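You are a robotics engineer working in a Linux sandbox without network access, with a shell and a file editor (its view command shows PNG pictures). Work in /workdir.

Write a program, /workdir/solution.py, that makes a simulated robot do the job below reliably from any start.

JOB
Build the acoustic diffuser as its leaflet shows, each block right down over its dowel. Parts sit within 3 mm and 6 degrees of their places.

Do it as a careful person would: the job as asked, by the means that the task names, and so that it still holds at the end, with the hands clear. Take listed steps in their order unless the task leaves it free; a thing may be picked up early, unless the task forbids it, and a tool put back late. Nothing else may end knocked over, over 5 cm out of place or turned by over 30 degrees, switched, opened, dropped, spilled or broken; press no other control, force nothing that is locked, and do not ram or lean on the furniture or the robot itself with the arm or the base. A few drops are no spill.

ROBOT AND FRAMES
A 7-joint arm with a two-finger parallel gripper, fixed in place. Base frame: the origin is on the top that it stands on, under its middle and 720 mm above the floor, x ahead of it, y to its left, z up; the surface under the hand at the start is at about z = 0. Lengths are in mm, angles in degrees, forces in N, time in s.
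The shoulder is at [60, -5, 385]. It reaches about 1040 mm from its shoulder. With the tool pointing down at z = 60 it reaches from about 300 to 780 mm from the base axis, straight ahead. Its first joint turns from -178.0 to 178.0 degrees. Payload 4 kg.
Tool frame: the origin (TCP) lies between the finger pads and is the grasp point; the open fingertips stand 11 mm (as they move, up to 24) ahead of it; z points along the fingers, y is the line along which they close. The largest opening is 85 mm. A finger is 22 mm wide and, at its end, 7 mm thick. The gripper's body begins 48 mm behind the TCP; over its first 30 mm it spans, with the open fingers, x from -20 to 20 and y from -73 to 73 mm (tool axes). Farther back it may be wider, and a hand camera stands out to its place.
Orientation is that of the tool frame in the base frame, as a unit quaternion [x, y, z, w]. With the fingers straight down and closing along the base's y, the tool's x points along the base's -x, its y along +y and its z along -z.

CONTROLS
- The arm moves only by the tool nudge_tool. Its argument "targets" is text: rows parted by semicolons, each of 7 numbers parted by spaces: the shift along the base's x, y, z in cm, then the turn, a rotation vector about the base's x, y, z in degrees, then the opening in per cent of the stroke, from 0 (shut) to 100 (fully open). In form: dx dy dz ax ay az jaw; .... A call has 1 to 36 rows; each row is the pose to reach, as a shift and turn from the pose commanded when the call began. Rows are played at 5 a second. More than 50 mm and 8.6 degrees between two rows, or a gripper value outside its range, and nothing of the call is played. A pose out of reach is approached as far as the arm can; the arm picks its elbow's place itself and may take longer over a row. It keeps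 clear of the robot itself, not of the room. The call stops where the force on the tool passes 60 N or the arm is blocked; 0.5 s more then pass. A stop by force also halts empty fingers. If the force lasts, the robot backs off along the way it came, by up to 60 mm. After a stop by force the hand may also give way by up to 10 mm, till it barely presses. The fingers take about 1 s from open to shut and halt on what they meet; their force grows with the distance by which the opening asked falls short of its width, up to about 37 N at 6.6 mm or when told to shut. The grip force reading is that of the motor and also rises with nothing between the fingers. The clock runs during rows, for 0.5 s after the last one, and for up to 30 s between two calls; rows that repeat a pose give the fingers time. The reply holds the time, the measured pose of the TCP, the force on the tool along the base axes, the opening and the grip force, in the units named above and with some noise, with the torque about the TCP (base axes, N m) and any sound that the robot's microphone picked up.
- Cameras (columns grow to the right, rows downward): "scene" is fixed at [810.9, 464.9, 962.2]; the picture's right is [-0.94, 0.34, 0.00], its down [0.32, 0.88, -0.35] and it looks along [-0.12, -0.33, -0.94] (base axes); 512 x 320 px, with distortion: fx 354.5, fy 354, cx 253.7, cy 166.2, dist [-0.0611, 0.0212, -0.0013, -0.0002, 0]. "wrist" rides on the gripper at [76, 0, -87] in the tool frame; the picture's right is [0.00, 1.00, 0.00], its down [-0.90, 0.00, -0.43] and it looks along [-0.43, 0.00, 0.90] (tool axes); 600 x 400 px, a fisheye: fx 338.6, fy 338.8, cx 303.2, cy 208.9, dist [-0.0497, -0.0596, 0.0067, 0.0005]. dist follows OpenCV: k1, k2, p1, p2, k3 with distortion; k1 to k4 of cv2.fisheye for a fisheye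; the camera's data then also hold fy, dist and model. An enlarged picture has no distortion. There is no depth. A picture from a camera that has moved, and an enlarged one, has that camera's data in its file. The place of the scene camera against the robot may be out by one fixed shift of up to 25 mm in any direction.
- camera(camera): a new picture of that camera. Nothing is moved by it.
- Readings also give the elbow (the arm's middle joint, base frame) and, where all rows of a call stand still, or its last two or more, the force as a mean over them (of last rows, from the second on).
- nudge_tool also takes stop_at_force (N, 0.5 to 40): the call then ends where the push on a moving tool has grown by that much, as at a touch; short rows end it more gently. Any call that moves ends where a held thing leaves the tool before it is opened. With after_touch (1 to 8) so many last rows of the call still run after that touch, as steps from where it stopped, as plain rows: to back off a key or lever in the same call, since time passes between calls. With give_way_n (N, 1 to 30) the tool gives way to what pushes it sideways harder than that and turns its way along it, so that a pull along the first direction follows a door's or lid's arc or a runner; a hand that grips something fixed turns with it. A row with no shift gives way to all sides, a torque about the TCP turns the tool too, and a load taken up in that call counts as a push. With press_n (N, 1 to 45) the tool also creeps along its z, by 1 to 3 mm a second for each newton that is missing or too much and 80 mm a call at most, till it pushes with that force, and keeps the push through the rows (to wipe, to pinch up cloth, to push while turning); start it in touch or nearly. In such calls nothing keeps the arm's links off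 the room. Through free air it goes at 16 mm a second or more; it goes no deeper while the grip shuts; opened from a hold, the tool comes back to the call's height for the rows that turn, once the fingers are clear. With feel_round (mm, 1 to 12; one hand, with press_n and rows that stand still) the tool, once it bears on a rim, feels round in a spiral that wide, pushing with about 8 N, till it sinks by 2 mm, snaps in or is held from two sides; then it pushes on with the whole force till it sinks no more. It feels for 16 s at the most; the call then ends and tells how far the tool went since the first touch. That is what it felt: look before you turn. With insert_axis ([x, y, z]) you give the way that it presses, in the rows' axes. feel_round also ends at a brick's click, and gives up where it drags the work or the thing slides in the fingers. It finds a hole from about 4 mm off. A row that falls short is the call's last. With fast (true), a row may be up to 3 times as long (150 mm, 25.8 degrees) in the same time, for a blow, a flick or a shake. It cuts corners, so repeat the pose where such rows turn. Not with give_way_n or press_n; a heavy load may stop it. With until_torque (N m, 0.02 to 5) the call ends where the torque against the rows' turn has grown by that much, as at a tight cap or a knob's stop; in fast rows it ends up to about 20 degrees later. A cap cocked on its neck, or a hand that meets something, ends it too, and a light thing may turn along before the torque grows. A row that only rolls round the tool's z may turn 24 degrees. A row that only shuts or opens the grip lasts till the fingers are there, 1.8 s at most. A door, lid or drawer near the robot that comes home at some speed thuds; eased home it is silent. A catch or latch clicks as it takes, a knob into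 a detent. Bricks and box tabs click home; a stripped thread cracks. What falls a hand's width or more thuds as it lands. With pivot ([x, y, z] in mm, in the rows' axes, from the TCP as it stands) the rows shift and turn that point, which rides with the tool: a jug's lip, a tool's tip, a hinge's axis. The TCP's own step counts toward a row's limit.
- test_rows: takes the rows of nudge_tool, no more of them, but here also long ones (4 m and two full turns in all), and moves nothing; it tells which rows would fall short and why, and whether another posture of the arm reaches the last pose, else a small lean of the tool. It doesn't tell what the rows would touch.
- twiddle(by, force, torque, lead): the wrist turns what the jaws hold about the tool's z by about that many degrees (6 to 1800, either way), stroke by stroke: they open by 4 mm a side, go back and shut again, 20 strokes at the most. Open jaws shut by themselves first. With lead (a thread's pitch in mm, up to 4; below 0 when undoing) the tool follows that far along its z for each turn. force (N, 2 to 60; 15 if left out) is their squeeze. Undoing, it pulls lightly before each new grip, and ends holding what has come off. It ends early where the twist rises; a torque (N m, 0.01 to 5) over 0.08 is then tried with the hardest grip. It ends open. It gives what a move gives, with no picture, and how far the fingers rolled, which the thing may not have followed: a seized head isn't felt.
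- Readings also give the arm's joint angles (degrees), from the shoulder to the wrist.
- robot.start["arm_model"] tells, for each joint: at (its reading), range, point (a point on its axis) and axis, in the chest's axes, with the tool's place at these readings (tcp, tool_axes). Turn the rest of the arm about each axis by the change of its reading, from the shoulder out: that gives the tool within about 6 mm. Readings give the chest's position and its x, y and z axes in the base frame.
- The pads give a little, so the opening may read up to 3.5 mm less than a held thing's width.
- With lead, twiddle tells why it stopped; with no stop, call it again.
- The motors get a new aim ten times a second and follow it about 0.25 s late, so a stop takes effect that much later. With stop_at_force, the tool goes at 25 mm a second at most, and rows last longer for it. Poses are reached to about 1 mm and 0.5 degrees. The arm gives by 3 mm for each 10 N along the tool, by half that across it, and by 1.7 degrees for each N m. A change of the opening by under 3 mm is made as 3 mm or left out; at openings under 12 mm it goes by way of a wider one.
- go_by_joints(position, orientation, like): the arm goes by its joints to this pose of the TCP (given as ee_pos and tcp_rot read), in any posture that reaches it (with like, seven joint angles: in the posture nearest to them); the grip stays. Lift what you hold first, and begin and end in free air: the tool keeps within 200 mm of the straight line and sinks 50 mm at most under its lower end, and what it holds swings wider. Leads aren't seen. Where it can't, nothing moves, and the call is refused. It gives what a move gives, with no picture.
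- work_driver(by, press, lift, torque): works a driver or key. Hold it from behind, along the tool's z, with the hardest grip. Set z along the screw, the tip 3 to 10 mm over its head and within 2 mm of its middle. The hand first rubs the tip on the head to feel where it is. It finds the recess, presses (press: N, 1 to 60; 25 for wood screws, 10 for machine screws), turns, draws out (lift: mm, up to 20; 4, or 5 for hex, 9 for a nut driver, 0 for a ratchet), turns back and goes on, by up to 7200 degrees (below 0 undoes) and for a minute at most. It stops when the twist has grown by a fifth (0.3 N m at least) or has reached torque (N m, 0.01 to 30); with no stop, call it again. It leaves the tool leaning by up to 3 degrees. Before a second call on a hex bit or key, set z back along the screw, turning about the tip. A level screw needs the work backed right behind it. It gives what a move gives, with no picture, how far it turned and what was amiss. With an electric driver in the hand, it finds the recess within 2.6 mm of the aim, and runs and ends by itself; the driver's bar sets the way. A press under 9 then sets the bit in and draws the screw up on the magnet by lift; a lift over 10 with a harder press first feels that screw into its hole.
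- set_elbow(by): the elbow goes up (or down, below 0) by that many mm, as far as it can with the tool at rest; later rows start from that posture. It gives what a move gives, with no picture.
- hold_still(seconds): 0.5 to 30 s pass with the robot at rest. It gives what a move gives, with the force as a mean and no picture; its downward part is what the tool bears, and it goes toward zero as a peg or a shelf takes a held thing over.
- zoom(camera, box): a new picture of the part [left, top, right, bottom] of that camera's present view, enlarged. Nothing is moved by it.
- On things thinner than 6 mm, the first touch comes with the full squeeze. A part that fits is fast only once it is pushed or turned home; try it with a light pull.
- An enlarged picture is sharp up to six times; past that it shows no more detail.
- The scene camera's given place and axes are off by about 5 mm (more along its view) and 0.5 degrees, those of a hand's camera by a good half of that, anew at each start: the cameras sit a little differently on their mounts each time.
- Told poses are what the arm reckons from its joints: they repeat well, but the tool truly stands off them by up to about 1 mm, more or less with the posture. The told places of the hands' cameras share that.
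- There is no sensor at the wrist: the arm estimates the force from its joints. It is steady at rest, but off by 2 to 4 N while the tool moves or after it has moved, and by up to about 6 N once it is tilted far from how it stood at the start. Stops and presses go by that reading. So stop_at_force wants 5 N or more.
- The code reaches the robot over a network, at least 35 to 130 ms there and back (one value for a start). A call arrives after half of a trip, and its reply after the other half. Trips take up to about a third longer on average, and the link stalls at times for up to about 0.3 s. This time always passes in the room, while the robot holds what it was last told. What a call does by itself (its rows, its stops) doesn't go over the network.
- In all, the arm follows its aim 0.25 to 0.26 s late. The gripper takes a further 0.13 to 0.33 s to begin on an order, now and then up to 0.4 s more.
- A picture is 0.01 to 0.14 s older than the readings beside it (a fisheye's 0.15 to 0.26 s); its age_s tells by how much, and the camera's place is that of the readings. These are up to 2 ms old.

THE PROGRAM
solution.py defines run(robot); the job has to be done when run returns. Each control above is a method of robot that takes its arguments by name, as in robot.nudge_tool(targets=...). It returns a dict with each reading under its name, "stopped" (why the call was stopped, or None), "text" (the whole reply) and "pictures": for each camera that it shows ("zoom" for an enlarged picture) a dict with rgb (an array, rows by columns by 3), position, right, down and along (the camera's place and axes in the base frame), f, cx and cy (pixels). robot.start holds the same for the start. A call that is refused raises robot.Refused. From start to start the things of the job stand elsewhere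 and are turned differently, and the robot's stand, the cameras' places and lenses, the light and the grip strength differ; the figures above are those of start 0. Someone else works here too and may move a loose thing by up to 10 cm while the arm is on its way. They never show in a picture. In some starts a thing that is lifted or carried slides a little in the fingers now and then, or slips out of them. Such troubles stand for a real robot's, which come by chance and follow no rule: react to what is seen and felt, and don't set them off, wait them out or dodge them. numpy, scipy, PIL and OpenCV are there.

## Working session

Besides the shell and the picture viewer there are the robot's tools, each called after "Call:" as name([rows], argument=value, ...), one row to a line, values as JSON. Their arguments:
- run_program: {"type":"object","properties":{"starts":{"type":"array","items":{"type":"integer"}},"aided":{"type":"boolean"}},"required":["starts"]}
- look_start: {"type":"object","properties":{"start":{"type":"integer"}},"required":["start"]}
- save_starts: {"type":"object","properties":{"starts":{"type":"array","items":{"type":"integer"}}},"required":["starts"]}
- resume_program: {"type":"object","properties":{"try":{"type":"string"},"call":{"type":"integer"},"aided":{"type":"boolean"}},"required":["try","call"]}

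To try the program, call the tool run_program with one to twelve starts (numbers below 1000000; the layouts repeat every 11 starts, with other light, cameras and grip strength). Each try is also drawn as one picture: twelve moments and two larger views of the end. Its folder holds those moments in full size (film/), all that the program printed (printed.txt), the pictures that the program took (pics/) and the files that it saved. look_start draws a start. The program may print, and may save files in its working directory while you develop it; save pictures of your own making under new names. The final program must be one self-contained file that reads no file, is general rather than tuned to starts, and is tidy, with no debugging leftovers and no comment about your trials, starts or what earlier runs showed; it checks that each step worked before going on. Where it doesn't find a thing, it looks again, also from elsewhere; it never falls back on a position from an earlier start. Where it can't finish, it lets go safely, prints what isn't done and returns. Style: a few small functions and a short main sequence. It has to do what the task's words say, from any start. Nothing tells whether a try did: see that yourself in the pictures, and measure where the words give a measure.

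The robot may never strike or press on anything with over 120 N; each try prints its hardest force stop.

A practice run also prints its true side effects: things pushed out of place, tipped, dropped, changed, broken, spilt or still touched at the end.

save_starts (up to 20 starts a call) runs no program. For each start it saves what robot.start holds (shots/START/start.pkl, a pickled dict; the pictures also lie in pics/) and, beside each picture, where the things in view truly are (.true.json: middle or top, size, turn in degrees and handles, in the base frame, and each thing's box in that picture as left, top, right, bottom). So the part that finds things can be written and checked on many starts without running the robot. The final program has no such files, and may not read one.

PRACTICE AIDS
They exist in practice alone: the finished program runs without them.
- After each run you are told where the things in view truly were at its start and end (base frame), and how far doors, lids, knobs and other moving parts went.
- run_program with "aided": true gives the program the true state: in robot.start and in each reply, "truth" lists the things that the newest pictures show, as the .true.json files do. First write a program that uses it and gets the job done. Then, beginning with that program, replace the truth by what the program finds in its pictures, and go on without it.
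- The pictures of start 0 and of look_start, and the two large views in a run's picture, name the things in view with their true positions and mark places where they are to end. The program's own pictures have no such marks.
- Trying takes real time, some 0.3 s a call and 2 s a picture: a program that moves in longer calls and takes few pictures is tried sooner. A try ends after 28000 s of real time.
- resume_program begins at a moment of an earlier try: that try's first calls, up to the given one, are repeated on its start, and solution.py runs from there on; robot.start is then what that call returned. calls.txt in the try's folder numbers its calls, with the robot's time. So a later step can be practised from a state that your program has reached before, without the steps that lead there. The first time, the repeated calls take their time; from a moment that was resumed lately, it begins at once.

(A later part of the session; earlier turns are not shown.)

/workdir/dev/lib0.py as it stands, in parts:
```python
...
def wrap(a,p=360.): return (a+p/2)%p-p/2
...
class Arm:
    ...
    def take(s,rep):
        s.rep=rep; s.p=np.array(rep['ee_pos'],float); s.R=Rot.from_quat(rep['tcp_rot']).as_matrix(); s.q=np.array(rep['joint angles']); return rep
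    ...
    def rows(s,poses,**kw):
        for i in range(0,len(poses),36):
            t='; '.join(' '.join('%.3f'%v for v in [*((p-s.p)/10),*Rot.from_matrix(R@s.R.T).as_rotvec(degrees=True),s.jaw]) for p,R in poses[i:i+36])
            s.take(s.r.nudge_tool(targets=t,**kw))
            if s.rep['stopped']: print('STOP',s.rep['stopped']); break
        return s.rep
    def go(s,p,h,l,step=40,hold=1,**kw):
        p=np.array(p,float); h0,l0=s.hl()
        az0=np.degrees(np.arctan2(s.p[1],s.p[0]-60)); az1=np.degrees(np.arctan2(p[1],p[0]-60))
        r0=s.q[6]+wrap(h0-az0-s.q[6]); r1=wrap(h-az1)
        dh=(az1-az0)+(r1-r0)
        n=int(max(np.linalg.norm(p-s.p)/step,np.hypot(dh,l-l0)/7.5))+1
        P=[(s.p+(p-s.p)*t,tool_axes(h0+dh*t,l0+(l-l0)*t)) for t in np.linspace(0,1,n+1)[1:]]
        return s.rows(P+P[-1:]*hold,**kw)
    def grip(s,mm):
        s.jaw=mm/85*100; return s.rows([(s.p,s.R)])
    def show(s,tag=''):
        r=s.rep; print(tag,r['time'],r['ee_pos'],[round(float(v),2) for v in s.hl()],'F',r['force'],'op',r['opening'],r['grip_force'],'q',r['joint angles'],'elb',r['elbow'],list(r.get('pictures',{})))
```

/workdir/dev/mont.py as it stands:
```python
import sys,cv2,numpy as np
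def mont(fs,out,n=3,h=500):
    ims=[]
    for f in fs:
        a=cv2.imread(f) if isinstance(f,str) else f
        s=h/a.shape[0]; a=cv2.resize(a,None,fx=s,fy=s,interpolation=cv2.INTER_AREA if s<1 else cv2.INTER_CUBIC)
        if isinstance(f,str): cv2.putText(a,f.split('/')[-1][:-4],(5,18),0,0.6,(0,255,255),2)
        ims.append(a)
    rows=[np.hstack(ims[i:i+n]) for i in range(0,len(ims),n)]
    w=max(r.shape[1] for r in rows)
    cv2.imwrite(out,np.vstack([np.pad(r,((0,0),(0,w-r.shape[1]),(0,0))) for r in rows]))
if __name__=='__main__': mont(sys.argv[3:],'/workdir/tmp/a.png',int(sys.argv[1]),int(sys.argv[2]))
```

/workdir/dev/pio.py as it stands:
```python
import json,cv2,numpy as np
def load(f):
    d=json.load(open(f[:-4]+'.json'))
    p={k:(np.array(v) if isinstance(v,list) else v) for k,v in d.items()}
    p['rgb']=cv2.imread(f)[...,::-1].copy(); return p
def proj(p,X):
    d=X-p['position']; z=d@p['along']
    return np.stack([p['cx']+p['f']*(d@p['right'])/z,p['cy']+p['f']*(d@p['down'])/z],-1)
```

View /workdir/tmp/a.png

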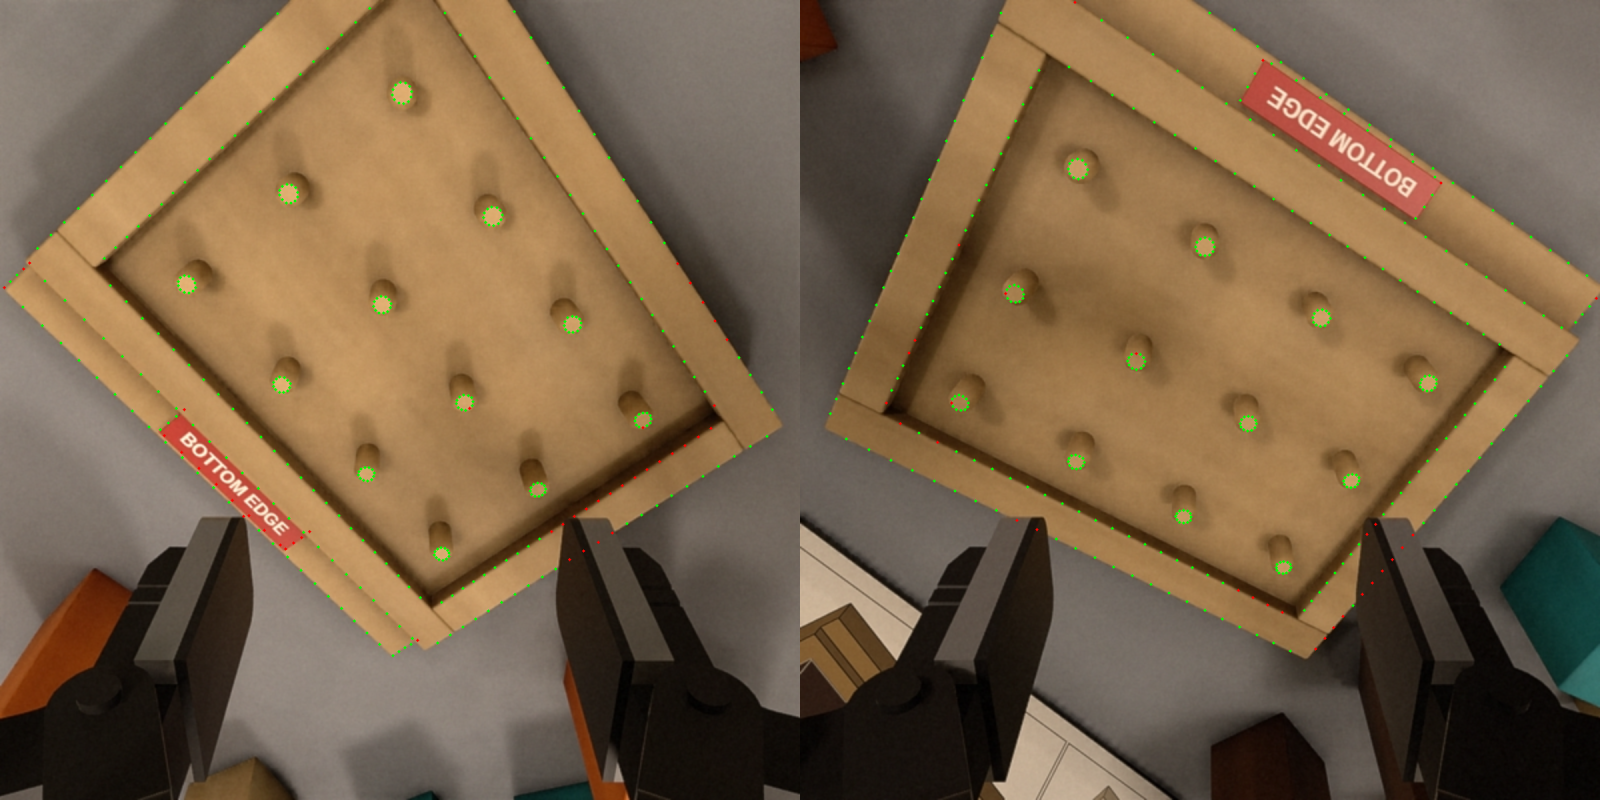

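```bash
cd /workdir; cat dev/lib0.py > solution.py; cat >> solution.py <<'E'
def run(robot):
    import sys
    sys.stdout=open('log.txt','w')
    T=robot.start['truth']; a=Arm(robot)
    B=[t for t in T if t['name']=='diffuser board'][0]
    c=np.array(B['centre']); az=np.degrees(np.arctan2(c[1],c[0]-60))
    Rb=Rot.from_euler('z',B['yaw'],degrees=True).as_matrix()
    sc=robot.start['pictures']['scene']
    def proj(p):
        d=np.array(p)-sc["position"]; z=d@sc["along"]
        return np.array([sc["cx"]+sc["f"]*(d@sc["right"])/z, sc["cy"]+sc["f"]*(d@sc["down"])/z])
    def zs(p,w):
        u=proj(p); robot.zoom(camera='scene',box=[int(v) for v in np.clip([u[0]-w*1.6,u[1]-w,u[0]+w*1.6,u[1]+w],0,[511,319,511,319])])
    a.rows([(a.p+[0,0,d],a.R) for d in (25,50,75,75)])
    a.go([c[0]-20,c[1],330],az,0)
    for xy,cell,lean in(((596,354),(0,1),0),((702,-15),(2,1),20)):
        b=min(T,key=lambda t:np.hypot(t['centre'][0]-xy[0],t['centre'][1]-xy[1])); H=b['size'][2]
        h=az+wrap(b['yaw']-az,90); p=np.array([*b['centre'][:2],H+3+lean*.1])
        a.jaw=56/85*100
        a.go([*p[:2],220],h,lean); a.go(p+[0,0,60],h,lean); robot.zoom(camera='wrist',box=[150,100,450,400])
        a.go(p,h,lean,stop_at_force=10); a.show('down'); a.go(p,h,lean); a.show('down'); a.grip(0); a.show('grip')
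        a.go([*p[:2],250],h,lean); a.show('lifted'); 
        robot.zoom(camera='wrist',box=[200,190,410,400])
        if lean==0:
            a.go([600,250,250],70,70); a.show('bottom'); zs(a.p,27); robot.zoom(camera='wrist',box=[200,190,410,400])
        t=c*[1,1,0]+Rb@[(cell[0]-1.5)*39,8+(cell[1]-1)*39,19+p[2]]; h=az+wrap(B['yaw']-az,90)
        a.go([*t[:2],250],h,lean); a.go(t+[0,0,25],h,lean);a.go(t+[0,0,25],h,lean); a.show('hover'); print(t,h)
        robot.zoom(camera='wrist',box=[150,100,450,400]); zs(a.p,45)
        for d in(18,14,12,10,8,6,4,2,0,-1,-2,-3,-4):
            a.go(t+[0,0,d],h,lean,hold=2); a.show('d%d'%d)
            if a.rep['force'][2]>20: break
        a.grip(48); a.show('open'); a.go(a.p+[0,0,100],h,lean); r=robot.zoom(camera='wrist',box=[150,100,450,400])
        print([ (t['centre'],t['yaw'],t['tilt']) for t in r['truth'] if np.linalg.norm(np.array(t['centre'])-c)<110])
        a.go([*a.p[:2],250],h,lean)
    sys.stdout.flush()
E
```

```text
(no output)
```

Call:
run_program(starts=[7], aided=true)

```text
start 7: the program ran to its end; ended at 73 s after 56 calls; force stops 0; side effects: none; picture: runs/006_start7/film.png
truly, at the start (base frame, mm): diffuser board middle [612.0, 119.0, 17.0], turned 151.0 degrees; short diffuser block middle [797.0, 230.0, 15.0], turned 150.0 degrees; short diffuser block middle [596.0, 354.0, 15.0], turned -38.0 degrees; short diffuser block middle [801.0, -24.0, 15.0], turned -10.0 degrees; low diffuser block middle [514.0, 344.0, 28.0], turned -129.0 degrees; low diffuser block middle [759.0, 29.0, 28.0], turned 65.0 degrees; low diffuser block middle [453.0, 310.0, 28.0], turned 128.0 degrees; medium diffuser block middle [677.0, 277.0, 40.0], turned 159.0 degrees; medium diffuser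 block middle [736.0, -113.0, 40.0], turned 98.0 degrees; medium diffuser block middle [479.0, 212.0, 40.0], turned -70.0 degrees; tall diffuser block middle [649.0, -77.0, 53.0], turned 126.0 degrees; tall diffuser block middle [414.0, 254.0, 53.0], turned -10.0 degrees; tall diffuser block middle [702.0, -15.0, 53.0], turned -175.0 degrees; diffuser leaflet middle [424.0, -54.0, 133.0], turned 135.0 degrees
truly, at the end (base frame, mm): diffuser board middle [612.0, 120.0, 17.0], turned 151.0 degrees; short diffuser block middle [797.0, 230.0, 15.0], turned 150.0 degrees; short diffuser block middle [653.0, 87.0, 42.0], turned -114.0 degrees; short diffuser block middle [801.0, -24.0, 15.0], turned -10.0 degrees; low diffuser block middle [514.0, 344.0, 28.0], turned -129.0 degrees; low diffuser block middle [759.0, 29.0, 28.0], turned 65.0 degrees; low diffuser block middle [453.0, 310.0, 28.0], turned 128.0 degrees; medium diffuser block middle [677.0, 277.0, 40.0], turned 159.0 degrees; medium diffuser block middle [736.0, -113.0, 40.0], turned 98.0 degrees; medium diffuser block middle [479.0, 212.0, 40.0], turned -70.0 degrees; tall diffuser block middle [649.0, -77.0, 53.0], turned 126.0 degrees; tall diffuser block middle [414.0, 254.0, 53.0], turned -10.0 degrees; tall diffuser block middle [591.0, 122.0, 73.0], turned 151.0 degrees; diffuser leaflet middle [424.0, -54.0, 133.0], turned 135.0 degrees; white jumper plug middle [445.0, 403.0, 7.0], turned 135.0 degrees; white jumper lead middle [351.0, 334.0, 3.0]
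```

```bash
cd /workdir/runs/006_start7; sed 's/ q \[.*//' log.txt; python3 ../../dev/mont.py 4 430 pics/*zoom.png
```

```text
down 14.5 [596.0, 354.4, 33.1] [52.46, 0.1] F [0.4, 0.6, -0.8] op 56.3 0.0
down 15.5 [596.1, 353.6, 33.2] [51.95, -0.26] F [0.1, 0.3, -0.2] op 56.3 0.0
grip 17.5 [596.2, 353.7, 33.5] [51.95, -0.26] F [0.1, 0.3, 0.0] op 38.1 36.6
lifted 19.5 [595.6, 354.4, 249.9] [51.95, 0.1] F [0.4, 0.5, -1.4] op 38.1 36.6
bottom 22.3 [600.2, 249.5, 249.8] [70.03, 69.8] F [-0.5, -1.6, -2.7] op 38.1 37.2
hover 29.6 [659.9, 83.0, 77.1] [-29.18, 0.14] F [0.0, 0.9, -0.4] op 38.1 36.7
[659.28677591  83.64167956  52.        ] -29.000000000000007
d18 30.8 [659.2, 83.7, 70.2] [-28.82, -0.03] F [-0.5, 2.0, 0.9] op 38.1 36.6
d14 32.2 [660.2, 83.8, 69.5] [-28.82, -0.03] F [-2.4, 1.8, 6.4] op 38.1 36.8
d12 33.4 [660.4, 84.0, 69.4] [-29.18, 0.36] F [-5.0, 1.2, 14.2] op 38.1 37.1
d10 34.5 [661.0, 83.7, 69.2] [-29.07, -0.25] F [-7.1, 0.6, 24.2] op 38.1 37.4
open 36.1 [661.0, 83.7, 68.9] [-29.07, -0.25] F [-1.0, 2.4, 0.4] op 47.9 0.1
[([612.0, 119.0, 17.0], 151.0, 0), ([655.0, 87.0, 43.0], -116.0, 25)]
down 45.1 [703.0, -14.8, 109.8] [4.63, 20.05] F [-0.9, 0.2, 0.7] op 56.0 0.0
down 46.1 [701.9, -15.3, 110.1] [5.22, 20.05] F [-0.2, 0.6, 0.0] op 56.0 0.1
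grip 47.4 [702.0, -15.3, 110.2] [5.22, 20.05] F [-0.4, 0.6, 0.3] op 38.1 37.8
lifted 49.0 [701.2, -14.9, 250.1] [5.22, 19.94] F [-0.9, 1.1, -0.8] op 38.1 38.4
hover 53.2 [591.9, 121.8, 154.1] [-28.8, 20.08] F [0.0, 0.7, -1.0] op 38.1 37.7
[591.06643875 121.45682994 129.        ] -29.000000000000007
d18 54.5 [590.8, 122.1, 147.4] [-28.78, 20.05] F [-0.2, 1.1, -0.8] op 38.1 37.9
d14 55.6 [590.8, 121.3, 142.7] [-29.34, 19.84] F [-0.3, 1.8, -0.9] op 38.1 37.9
d12 56.8 [591.5, 121.7, 141.2] [-28.8, 20.08] F [-0.4, 0.7, -1.3] op 38.1 37.7
d10 57.9 [591.4, 121.3, 138.4] [-29.3, 20.14] F [0.9, 1.6, -0.4] op 38.1 37.9
d8 59.1 [591.1, 121.2, 137.7] [-28.81, 20.22] F [1.7, 0.2, -0.5] op 38.1 37.5
d6 60.2 [591.2, 121.4, 135.2] [-28.8, 20.08] F [2.6, -1.6, 0.5] op 38.1 37.6
d4 61.4 [591.4, 121.4, 133.4] [-29.28, 20.11] F [1.9, -1.9, 2.1] op 38.1 37.8
d2 62.5 [591.7, 121.3, 131.1] [-28.91, 19.97] F [1.7, -1.2, 1.3] op 38.1 37.3
d0 63.7 [591.7, 121.4, 130.1] [-28.78, 20.05] F [1.9, -1.1, 2.6] op 38.1 37.7
d-1 64.8 [591.9, 121.6, 130.0] [-29.29, 20.0] F [1.4, -1.5, 6.9] op 38.1 38.0
d-2 66.0 [591.5, 122.2, 130.2] [-28.97, 20.26] F [1.1, -2.0, 11.7] op 38.1 37.4
d-3 67.1 [591.8, 121.8, 130.1] [-28.9, 19.83] F [-1.0, -0.8, 18.1] op 38.1 37.7
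d-4 68.3 [592.0, 122.0, 129.9] [-29.02, 20.17] F [-2.7, -1.4, 26.4] op 38.1 38.1
open 70.4 [591.8, 122.0, 129.9] [-28.89, 20.15] F [-0.8, 1.3, 0.3] op 47.9 0.0
[([612.0, 120.0, 17.0], 151.0, 0), ([653.0, 87.0, 42.0], -114.0, 30), ([591.0, 122.0, 73.0], 151.0, 0)]
```

View /workdir/tmp/a.png

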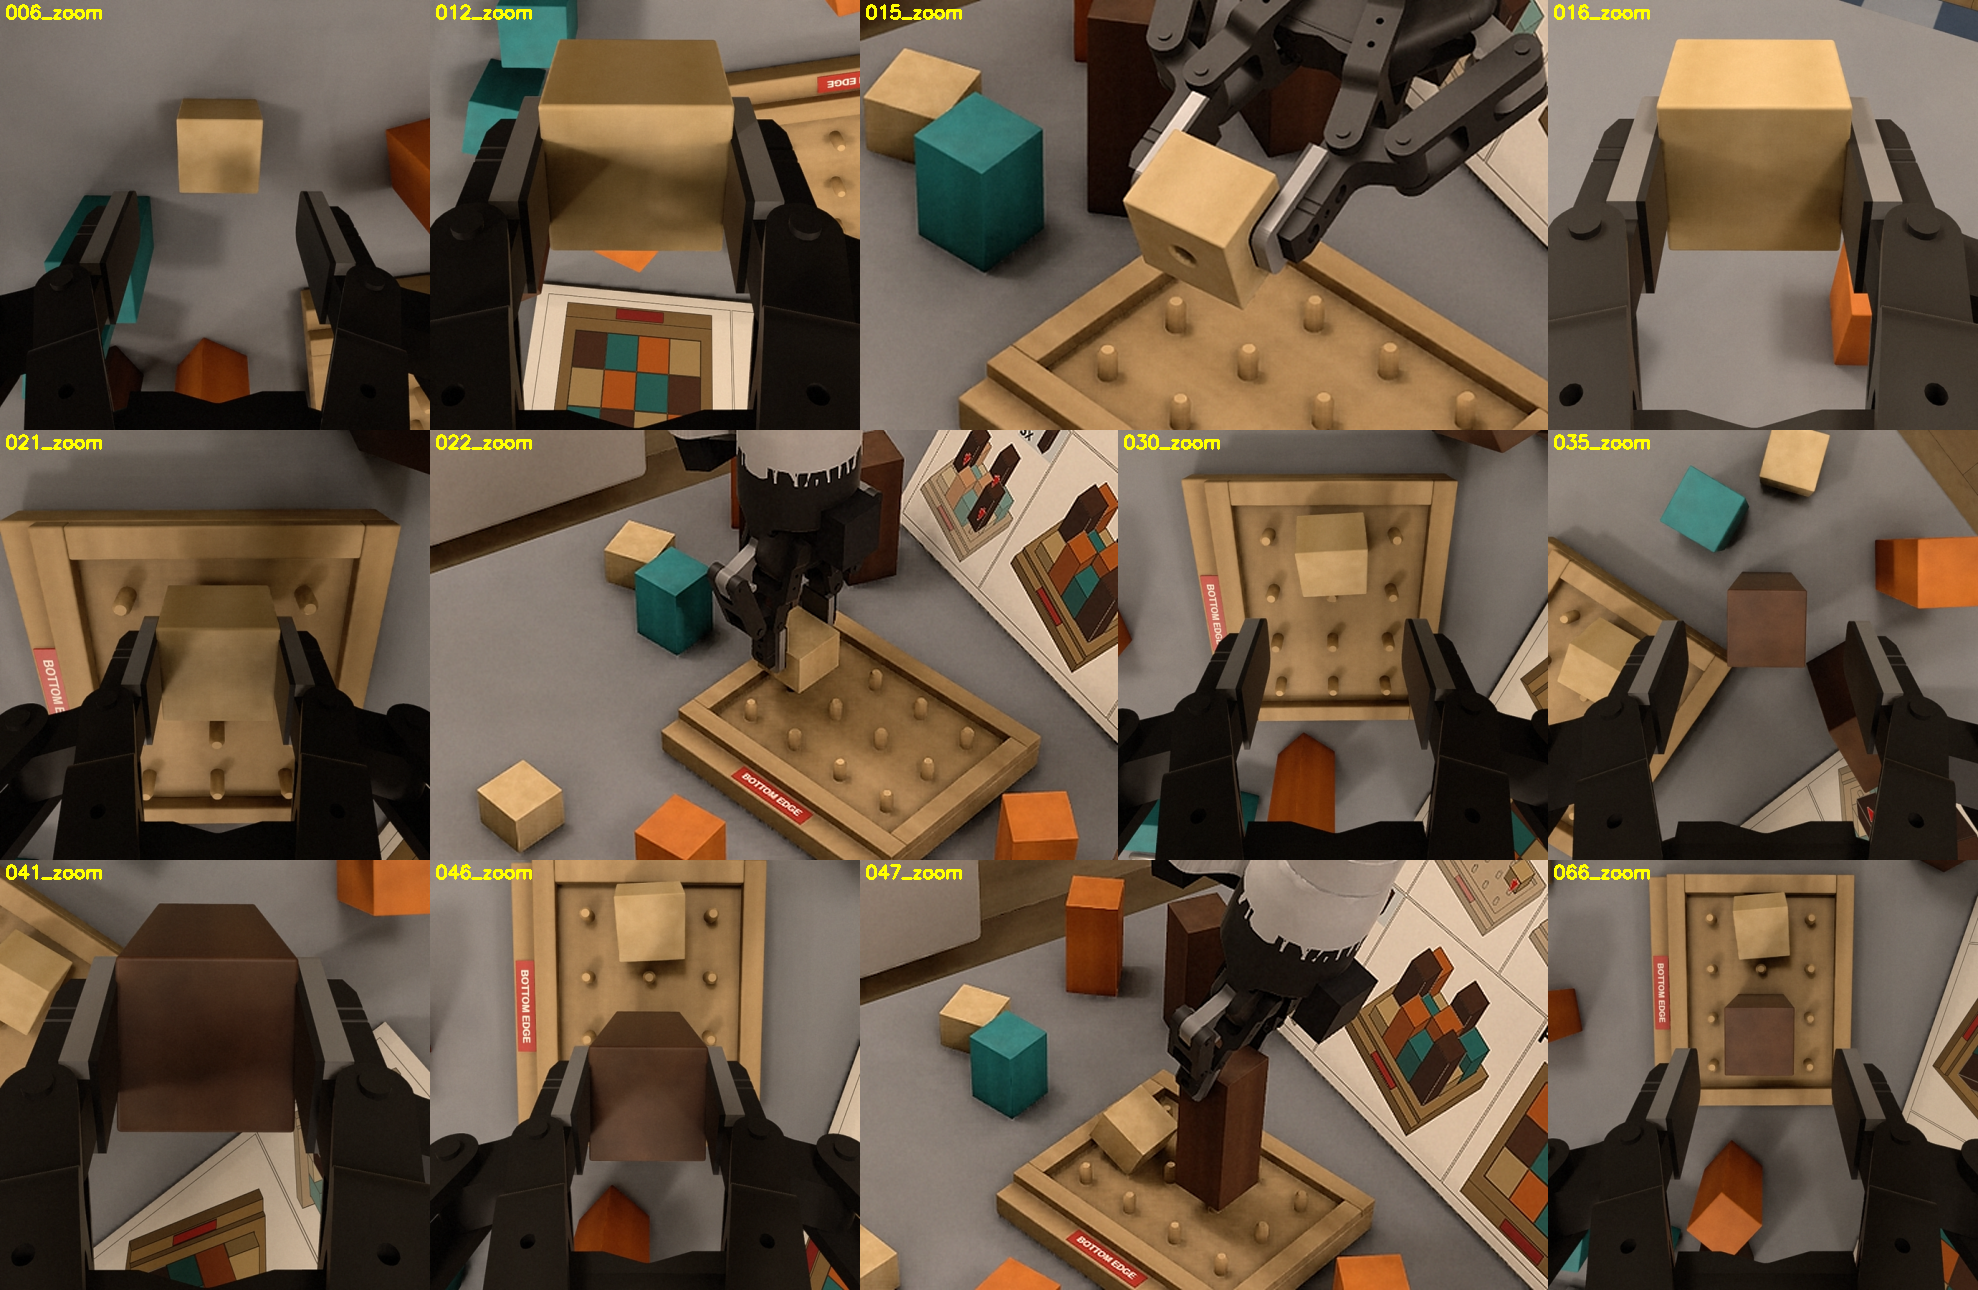

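```bash
cd /workdir; cat dev/lib0.py > solution.py; cat >> solution.py <<'E'
def run(robot):
    import sys
    sys.stdout=open('log.txt','w')
    a=Arm(robot)
    a.rows([(a.p+[0,0,d],a.R) for d in (25,50,75,75)])
    a.go([650,150,330],13,0); a.go([680,200,230],30,10)
    p0=a.p.copy(); R0=a.R.copy(); cum=np.zeros(6)
    def step(d,n=1,hold=1,**kw):
        d=np.array(d,float); cum[:]+=d
        rows=[d*(i+1)/n for i in range(n)]+[d]*hold
        a.take(robot.nudge_tool(targets='; '.join(' '.join('%.4f'%v for v in [*(r[:3]/10),*r[3:],100]) for r in rows),**kw))
        m=np.r_[a.p-p0,Rot.from_matrix(a.R@R0.T).as_rotvec(degrees=True)]
        print(a.rep['time'],d.tolist(),'err',' '.join('%5.2f'%v for v in m-cum),a.rep['force'],list(kw))
    for i in range(2): step([0]*6)
    for i in range(6): step([.2,0,0,0,0,0])
    for i in range(6): step([0,-.2,0,0,0,0])
    for i in range(3): step([0,.5,0,0,0,0])
    for i in range(4): step([0,0,0,0,0,.1])
    for i in range(3): step([0,0,0,0,-.2,0])
    for i in range(5): step([0,0,-10,0,0,0])
    for i in range(4): step([0.2,-0.3,-5,0,0,0])
    for i in range(3): step([0,0,-10,0,0,0],stop_at_force=6)
    for i in range(2): step([0,0,10,0,0,0])
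    for i in range(2): step([0,0,-10,0,0,0],n=5,hold=4)
    for i in range(2): step([0]*6)
    sys.stdout.flush()
E
```

```text
(no output)
```

Call:
run_program(starts=[1], aided=true)

```text
start 1: the program ran to its end; ended at 52 s after 45 calls; force stops 0; side effects: none; picture: runs/007_start1/film.png
truly, at the start (base frame, mm): diffuser board middle [649.0, 157.0, 17.0], turned 46.0 degrees; short diffuser block middle [804.0, 203.0, 15.0], turned -31.0 degrees; short diffuser block middle [686.0, 318.0, 15.0], turned 164.0 degrees; short diffuser block middle [856.0, 74.0, 15.0], turned 173.0 degrees; low diffuser block middle [528.0, 228.0, 28.0], turned 175.0 degrees; low diffuser block middle [750.0, 38.0, 28.0], turned -47.0 degrees; low diffuser block middle [457.0, 318.0, 28.0], turned 99.0 degrees; medium diffuser block middle [508.0, 89.0, 40.0], turned 127.0 degrees; medium diffuser block middle [793.0, -60.0, 40.0], turned -95.0 degrees; medium diffuser block middle [397.0, 272.0, 40.0], turned 11.0 degrees; tall diffuser block middle [685.0, -21.0, 53.0], turned 168.0 degrees; tall diffuser block middle [343.0, 104.0, 53.0], turned -87.0 degrees; tall diffuser block middle [712.0, -127.0, 53.0], turned 120.0 degrees; diffuser leaflet middle [485.0, -122.0, 133.0], turned 136.0 degrees
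truly, at the end (base frame, mm): diffuser board middle [649.0, 157.0, 17.0], turned 46.0 degrees; short diffuser block middle [804.0, 203.0, 15.0], turned -31.0 degrees; short diffuser block middle [686.0, 318.0, 15.0], turned 164.0 degrees; short diffuser block middle [856.0, 74.0, 15.0], turned 173.0 degrees; low diffuser block middle [528.0, 228.0, 28.0], turned 175.0 degrees; low diffuser block middle [750.0, 38.0, 28.0], turned -47.0 degrees; low diffuser block middle [457.0, 318.0, 28.0], turned 99.0 degrees; medium diffuser block middle [508.0, 89.0, 40.0], turned 127.0 degrees; medium diffuser block middle [793.0, -60.0, 40.0], turned -95.0 degrees; medium diffuser block middle [397.0, 272.0, 40.0], turned 11.0 degrees; tall diffuser block middle [685.0, -21.0, 53.0], turned 168.0 degrees; tall diffuser block middle [343.0, 104.0, 53.0], turned -87.0 degrees; tall diffuser block middle [712.0, -127.0, 53.0], turned 120.0 degrees; white jumper plug middle [445.0, 403.0, 7.0], turned 135.0 degrees; diffuser leaflet middle [485.0, -122.0, 133.0], turned 136.0 degrees; white jumper plug middle [420.0, 428.0, 7.0], turned 135.0 degrees
```

```bash
cd /workdir/runs/007_start1; sed 's/0\.0,/0,/g' log.txt
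```

```text
9.6 [0, 0, 0, 0, 0, 0.0] err  0.00 -0.20  0.30  0.03 -0.11 -0.00 [1.3, -1.5, 0.9] []
10.5 [0, 0, 0, 0, 0, 0.0] err  0.00 -0.10  0.10  0.00  0.00  0.00 [1.3, -1.5, 0.9] []
11.5 [0.2, 0, 0, 0, 0, 0.0] err -0.20 -0.20  0.10  0.00  0.00  0.00 [1.3, -1.4, 0.9] []
12.5 [0.2, 0, 0, 0, 0, 0.0] err -0.40 -0.20  0.10  0.00  0.00  0.00 [1.3, -1.5, 0.9] []
13.4 [0.2, 0, 0, 0, 0, 0.0] err -0.60 -0.10  0.10  0.00  0.00  0.00 [1.3, -1.4, 0.8] []
14.3 [0.2, 0, 0, 0, 0, 0.0] err -0.80 -0.20  0.10  0.00  0.00  0.00 [1.3, -1.4, 0.9] []
15.3 [0.2, 0, 0, 0, 0, 0.0] err  0.00  0.30  0.10  0.00  0.00  0.00 [0.6, -1.6, 0.6] []
16.2 [0.2, 0, 0, 0, 0, 0.0] err -0.20  0.30  0.30  0.00  0.00  0.00 [0.6, -1.5, 0.6] []
17.2 [0, -0.2, 0, 0, 0, 0.0] err -0.20  0.50  0.30  0.00  0.00  0.00 [0.6, -1.6, 0.6] []
18.1 [0, -0.2, 0, 0, 0, 0.0] err -0.20  0.70  0.30  0.00  0.00  0.00 [0.6, -1.6, 0.6] []
19.1 [0, -0.2, 0, 0, 0, 0.0] err  0.10 -0.50  0.30  0.00  0.00  0.00 [1.3, -0.7, 0.3] []
20.0 [0, -0.2, 0, 0, 0, 0.0] err  0.10 -0.20  0.30  0.00  0.00  0.00 [1.4, -0.6, 0.2] []
21.0 [0, -0.2, 0, 0, 0, 0.0] err  0.10  0.00  0.30  0.00  0.00  0.00 [1.3, -0.7, 0.3] []
21.9 [0, -0.2, 0, 0, 0, 0.0] err  0.10  0.20  0.30  0.00  0.00  0.00 [1.3, -0.7, 0.3] []
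22.9 [0, 0.5, 0, 0, 0, 0.0] err  0.10 -0.30  0.30  0.00  0.00  0.00 [1.3, -0.7, 0.3] []
23.8 [0, 0.5, 0, 0, 0, 0.0] err  0.00  0.50  0.10  0.00  0.00  0.00 [1.2, -1.0, -0.2] []
24.8 [0, 0.5, 0, 0, 0, 0.0] err  0.00 -0.10  0.10  0.00  0.00  0.00 [1.2, -0.9, -0.2] []
25.7 [0, 0, 0, 0, 0, 0.1] err  0.00 -0.10  0.10  0.00  0.00 -0.10 [1.2, -0.9, -0.2] []
26.6 [0, 0, 0, 0, 0, 0.1] err  0.00  0.20  0.20 -0.04 -0.02  0.27 [1.0, -0.8, -0.4] []
27.6 [0, 0, 0, 0, 0, 0.1] err  0.00  0.10  0.20 -0.04 -0.02  0.17 [0.9, -0.8, -0.3] []
28.6 [0, 0, 0, 0, 0, 0.1] err  0.00  0.10  0.20 -0.04 -0.02  0.07 [1.0, -0.9, -0.2] []
29.5 [0, 0, 0, 0, -0.2, 0.0] err  0.00  0.10  0.20 -0.04  0.18  0.07 [1.0, -0.9, -0.3] []
30.5 [0, 0, 0, 0, -0.2, 0.0] err  0.00  0.10  0.20 -0.04  0.38  0.07 [1.0, -0.9, -0.3] []
31.4 [0, 0, 0, 0, -0.2, 0.0] err -0.20  0.10  0.30  0.08  0.14  0.06 [0.8, -0.6, 0.3] []
32.4 [0, 0, -10, 0, 0, 0.0] err -0.40 -0.10  0.40  0.08  0.14  0.06 [0.2, -1.5, 1.0] []
33.3 [0, 0, -10, 0, 0, 0.0] err -0.40  0.10  0.50  0.08  0.14  0.06 [0.5, -0.1, 0.9] []
34.3 [0, 0, -10, 0, 0, 0.0] err -0.40 -0.00  0.10  0.08  0.14  0.06 [1.7, 0.4, -0.5] []
35.2 [0, 0, -10, 0, 0, 0.0] err  0.00  0.40  0.20  0.08  0.14  0.06 [0.8, -0.2, 1.3] []
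36.3 [0, 0, -10, 0, 0, 0.0] err -0.10  0.20  0.80  0.08  0.14  0.06 [1.1, -1.5, 0.7] []
37.2 [0.2, -0.3, -5.0, 0, 0, 0.0] err -0.40  0.40  0.20  0.08  0.14  0.06 [0.8, -0.3, 2.1] []
38.1 [0.2, -0.3, -5.0, 0, 0, 0.0] err  0.00 -0.40  0.30  0.08  0.14  0.06 [0.1, -1.4, 1.1] []
39.1 [0.2, -0.3, -5.0, 0, 0, 0.0] err -0.80  0.10  0.30  0.08  0.14  0.06 [0.1, -0.5, 1.0] []
40.0 [0.2, -0.3, -5.0, 0, 0, 0.0] err -0.10  0.50  0.00  0.08  0.14  0.06 [-0.4, 0, 2.2] []
41.2 [0, 0, -10, 0, 0, 0.0] err -0.50  0.40  0.30  0.08  0.14  0.06 [1.4, -0.8, 2.4] ['stop_at_force']
42.3 [0, 0, -10, 0, 0, 0.0] err  0.00  0.30  0.30  0.08  0.14  0.06 [0.4, -0.8, 2.0] ['stop_at_force']
43.5 [0, 0, -10, 0, 0, 0.0] err -0.10  0.20  0.00  0.08  0.14  0.06 [1.7, 0, 1.5] ['stop_at_force']
44.4 [0, 0, 10, 0, 0, 0.0] err -0.30  0.40  0.30  0.08  0.14  0.06 [0.7, -0.8, 0.7] []
45.4 [0, 0, 10, 0, 0, 0.0] err -0.10 -0.10  0.80  0.08  0.14  0.06 [0.3, -1.0, 0.1] []
47.7 [0, 0, -10, 0, 0, 0.0] err  0.10 -0.10  0.40  0.08  0.14  0.06 [0.9, -1.1, 1.0] []
50.1 [0, 0, -10, 0, 0, 0.0] err -0.30 -0.10  0.40  0.08  0.14  0.06 [1.7, 0.3, 1.2] []
51.0 [0, 0, 0, 0, 0, 0.0] err -0.30 -0.10  0.40  0.08  0.14  0.06 [1.7, 0.3, 1.3] []
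52.0 [0, 0, 0, 0, 0, 0.0] err -0.30 -0.10  0.40  0.08  0.14  0.06 [1.8, 0.3, 1.2] []
```

Call:
save_starts(starts=[20,21,22,23,24,25,26,27,28,29,30,31,32,33,34,35,36,37,38,39])

```text
shots/20: start.pkl, pics/000_scene.true.json, pics/000_wrist.true.json
shots/21: start.pkl, pics/000_scene.true.json, pics/000_wrist.true.json
shots/22: start.pkl, pics/000_scene.true.json, pics/000_wrist.true.json
start 23: the simulator could not run this start; take another
shots/24: start.pkl, pics/000_scene.true.json, pics/000_wrist.true.json
shots/25: start.pkl, pics/000_scene.true.json, pics/000_wrist.true.json
shots/26: start.pkl, pics/000_scene.true.json, pics/000_wrist.true.json
shots/27: start.pkl, pics/000_scene.true.json, pics/000_wrist.true.json
shots/28: start.pkl, pics/000_scene.true.json, pics/000_wrist.true.json
shots/29: start.pkl, pics/000_scene.true.json, pics/000_wrist.true.json
shots/30: start.pkl, pics/000_scene.true.json, pics/000_wrist.true.json
shots/31: start.pkl, pics/000_scene.true.json, pics/000_wrist.true.json
shots/32: start.pkl, pics/000_scene.true.json, pics/000_wrist.true.json
shots/33: start.pkl, pics/000_scene.true.json, pics/000_wrist.true.json
shots/34: start.pkl, pics/000_scene.true.json, pics/000_wrist.true.json
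shots/35: start.pkl, pics/000_scene.true.json, pics/000_wrist.true.json
shots/36: start.pkl, pics/000_scene.true.json, pics/000_wrist.true.json
shots/37: start.pkl, pics/000_scene.true.json, pics/000_wrist.true.json
shots/38: start.pkl, pics/000_scene.true.json, pics/000_wrist.true.json
shots/39: start.pkl, pics/000_scene.true.json, pics/000_wrist.true.json
```

```bash
cd /workdir; cat >> dev/pio.py <<'E'
import pickle
def shot(s,cam):
    """start picture as a pinhole picture"""
    p=dict(pickle.load(open(f'/workdir/shots/{s}/start.pkl','rb'))['pictures'][cam])
    K=np.array([[p['f'],0,p['cx']],[0,p['fy'],p['cy']],[0,0,1]])
    if p['model']=='fisheye':
        N=np.array([[320,0,300],[0,320,300],[0,0,1.]]); m=cv2.fisheye.initUndistortRectifyMap(K,np.array(p['dist']),np.eye(3),N,(600,600),cv2.CV_32FC1)
    else:
        N=K.copy(); N[1,1]=N[0,0]; m=cv2.initUndistortRectifyMap(K,np.array(p['dist']),np.eye(3),N,p['rgb'].shape[1::-1],cv2.CV_32FC1)
    p['rgb']=cv2.remap(p['rgb'],*m,cv2.INTER_LINEAR); p['f'],p['cx'],p['cy']=N[0,0],N[0,2],N[1,2]
    return p
def truth(s):
    out=[]
    for k in range(s%11,40,11):
        for cam in('scene','wrist'):
            for t in json.load(open(f'/workdir/shots/{k}/pics/000_{cam}.true.json'))['things']:
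                if not any(t['name']==o['name'] and t['centre']==o['centre'] for o in out): out.append(t)
    return out
E
cat > tmp/m.py <<'E'
import sys; sys.path.insert(0,'dev')
from pio import *; from mont import mont
from scipy.spatial.transform import Rotation as Rot
W=np.full((900,1500,3),255,np.uint8)
col={'short':(0,190,230),'low':(160,160,0),'medium':(0,100,255),'tall':(40,40,90),'diffuser':(0,200,0),'table':(130,130,130),'label':(255,0,255)}
for s in range(40):
    T=truth(s)
    if s<11: print(s,sum('block' in t['name'] for t in T),[(t['centre'],t['yaw']) for t in T if 'leaflet' in t['name'] or 'chart' in t['name']])
    for cam in('wrist',):
        p=shot(s,cam); L=np.log(cv2.blur(p['rgb'].astype(np.float32),(3,3))+4)
        ab=np.dstack([L[...,0]-L[...,1],L[...,1]-L[...,2]]); l=L.mean(2)
        m=(np.abs(ab).max(2)<.25)&(l>np.log(70)); n=np.median(ab[m],0); l0=np.median(l[m]); ab-=n; l-=l0
        print(s,n.round(2),round(float(np.exp(l0))),end=' | ') if s<16 else 0
        for t in T:
            if 'block' not in t['name'] and 'board' not in t['name']: continue
            c=np.array(t['centre']);R=Rot.from_euler('z',t['yaw'],degrees=True).as_matrix(); h=t['size'][2]; k=t['name'].split()[0]
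            pts=[(k,[0,0,h/2],0)] if k!='diffuser' else [(k,[x,y,3],0) for x in(-39,0,39) for y in(-12,28)]+[('label',[0,-74,3],0)]+[('table',[x,y,-17],0) for x,y in((0,-110),(120,0),(-120,0))]
            if k!='diffuser':
                for d in([19,0,0],[-19,0,0],[0,19,0],[0,-19,0]):
                    v=p['position']-c-R@d
                    if v@(R@d)/19/np.linalg.norm(v)>.3: pts.append((k,d,1))
            for k,d,side in pts:
                u=proj(p,c+R@d).round().astype(int)
                if 20<u[0]<580 and 110<u[1]<350:
                    a,b=ab[u[1],u[0]]; ll=l[u[1],u[0]]
                    for q in((int(400+a*250),int(600-b*400)),(int(1150+a*250),int(300-ll*250))):
                        cv2.circle(W,q,3,col[k],1 if side else -1)
for k in np.arange(-1.5,1.6,.5):
    for x0 in(400,1150): cv2.line(W,(int(x0+k*250),0),(int(x0+k*250),900),(200,200,200) if k else (0,0,0))
    cv2.line(W,(0,int(600-k*400)),(770,int(600-k*400)),(200,200,200) if k else (0,0,0));cv2.line(W,(790,int(300-k*250)),(1500,int(300-k*250)),(200,200,200) if k else (0,0,0))
cv2.imwrite('tmp/a.png',W)
E
python3 tmp/m.py
```

```text
0 12 [([495.0, -79.0, 133.0], 128.0)]
0 [0.05 0.07] 134 | Traceback (most recent call last):
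  File "/workdir/tmp/m.py", line 7, in <module>
    T=truth(s)
  File "/workdir/dev/pio.py", line 24, in truth
    for t in json.load(open(f'/workdir/shots/{k}/pics/000_{cam}.true.json'))['things']:
                       ~~~~^^^^^^^^^^^^^^^^^^^^^^^^^^^^^^^^^^^^^^^^^^^^^^^^
FileNotFoundError: [Errno 2] No such file or directory: '/workdir/shots/23/pics/000_scene.true.json'
```

View /workdir/tmp/a.png

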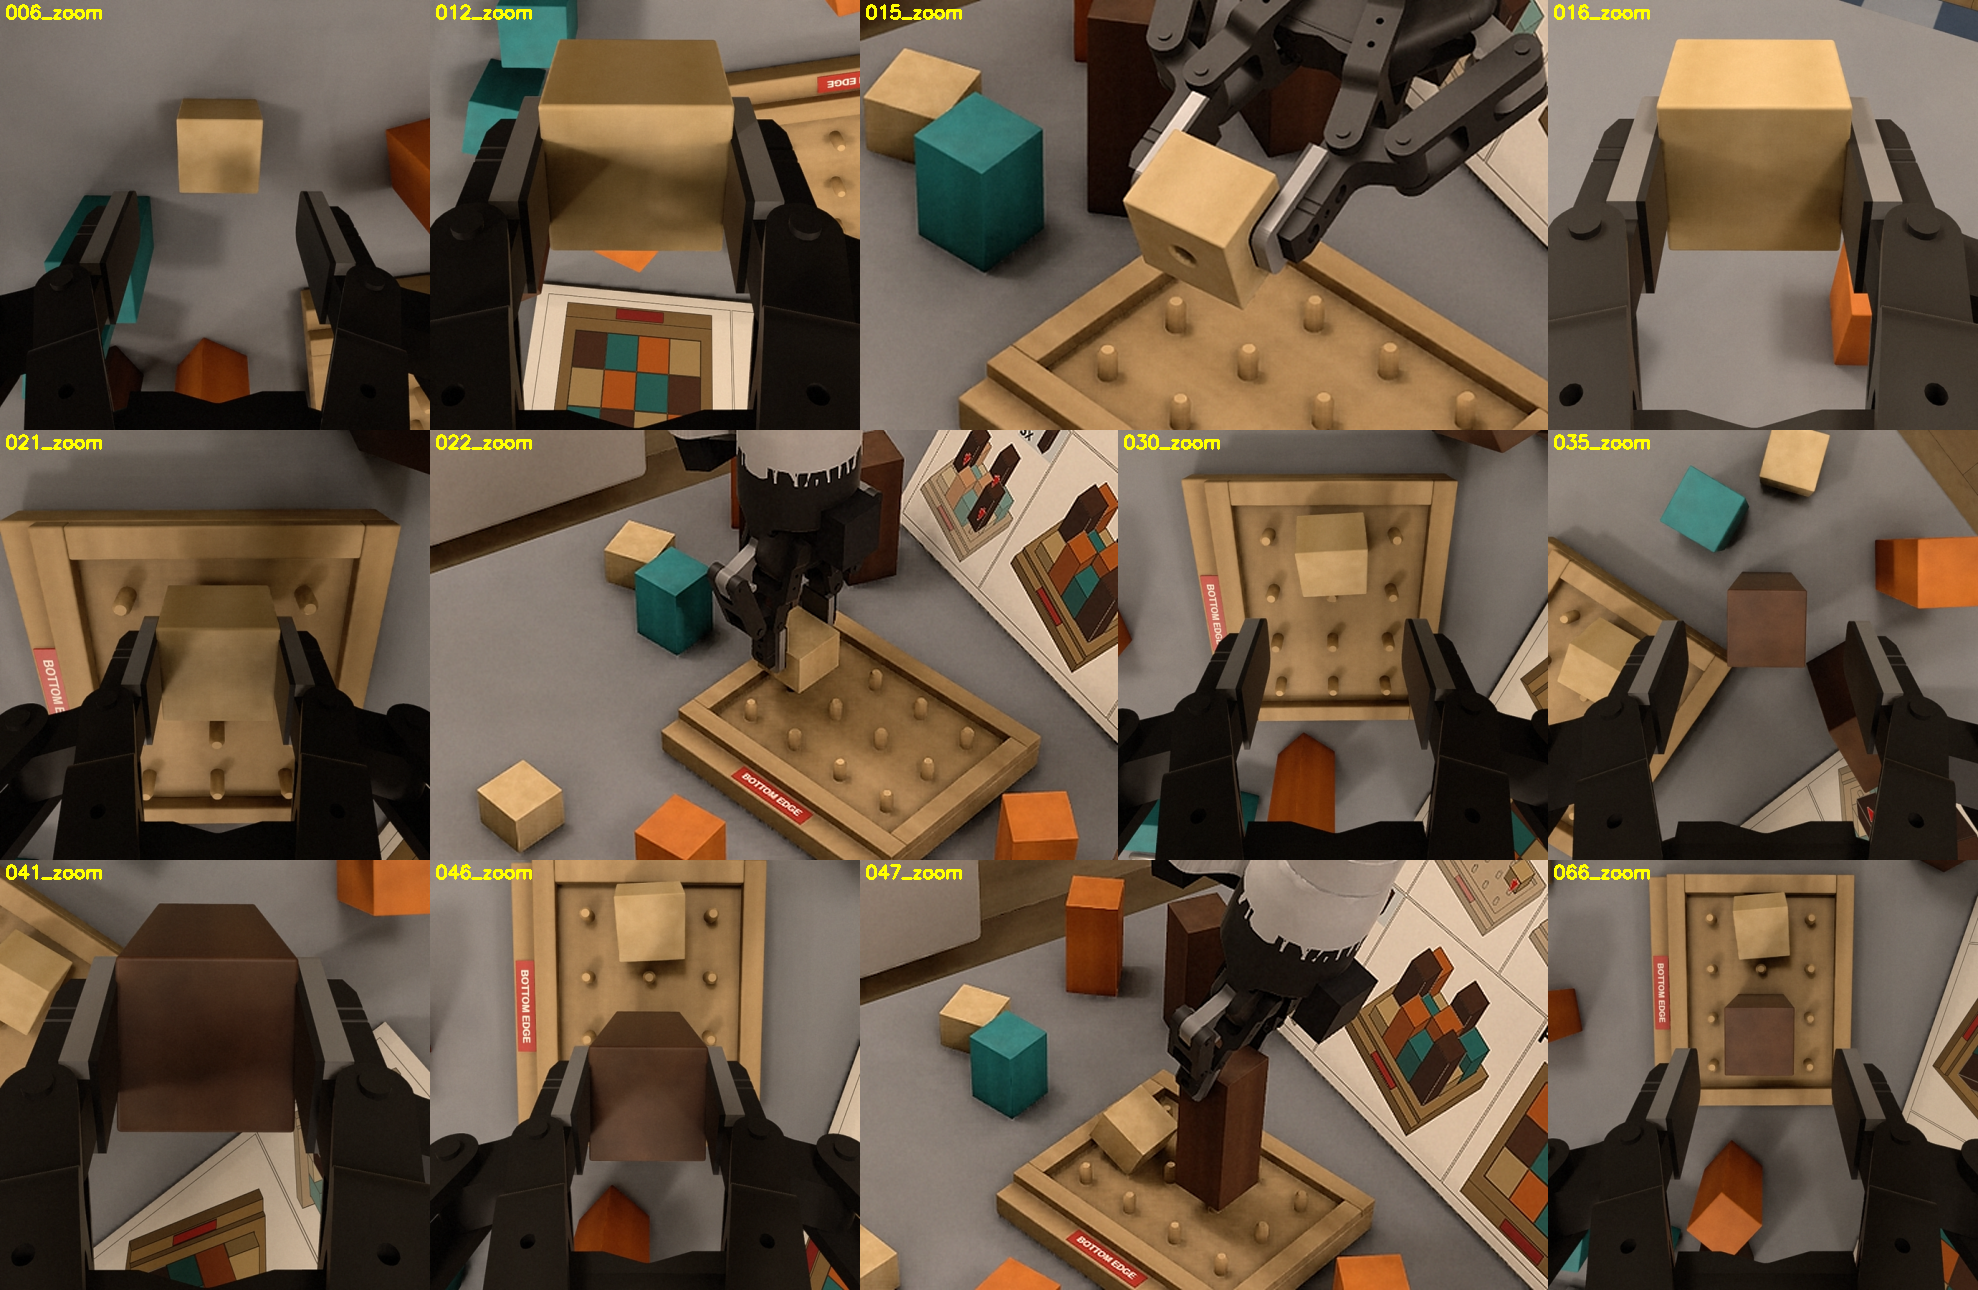

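```bash
cd /workdir; rm -rf shots/23; sed -i 's/    for k in range(s%11,40,11):/    for k in [k for k in range(s%11,40,11) if k!=23]:/' dev/pio.py; sed -i 's/^for s in range(40):/for s in [k for k in range(40) if k!=23]:/' tmp/m.py; python3 tmp/m.py && python3 dev/mont.py 1 700 tmp/a.png
```

```text
0 12 [([495.0, -79.0, 133.0], 128.0)]
0 [0.05 0.07] 134 | 1 12 [([485.0, -122.0, 133.0], 136.0)]
1 [0.02 0.05] 169 | 2 13 [([477.0, -63.0, 133.0], 130.0)]
2 [-0.    0.03] 124 | 3 12 [([466.0, -40.0, 133.0], 137.0)]
3 [0.03 0.06] 146 | 4 12 [([432.0, -70.0, 133.0], 135.0)]
4 [0.09 0.14] 156 | 5 19 [([269.0, -397.0, 133.0], 87.0)]
5 [0.07 0.15] 159 | 6 16 [([328.0, -441.0, 133.0], -135.0), ([775.0, 24.0, 133.0], -137.0)]
6 [0.06 0.1 ] 136 | 7 12 [([424.0, -54.0, 133.0], 135.0)]
7 [0.12 0.17] 113 | 8 12 [([423.0, -59.0, 133.0], 136.0)]
8 [0.03 0.09] 135 | 9 12 [([468.0, -99.0, 133.0], 137.0)]
9 [0.08 0.08] 139 | 10 14 []
10 [0.07 0.1 ] 131 | 11 [-0.01 -0.01] 166 | 12 [0.06 0.08] 131 | 13 [0.02 0.09] 138 | 14 [0.06 0.11] 147 | 15 [0.1  0.17] 152 | 
```

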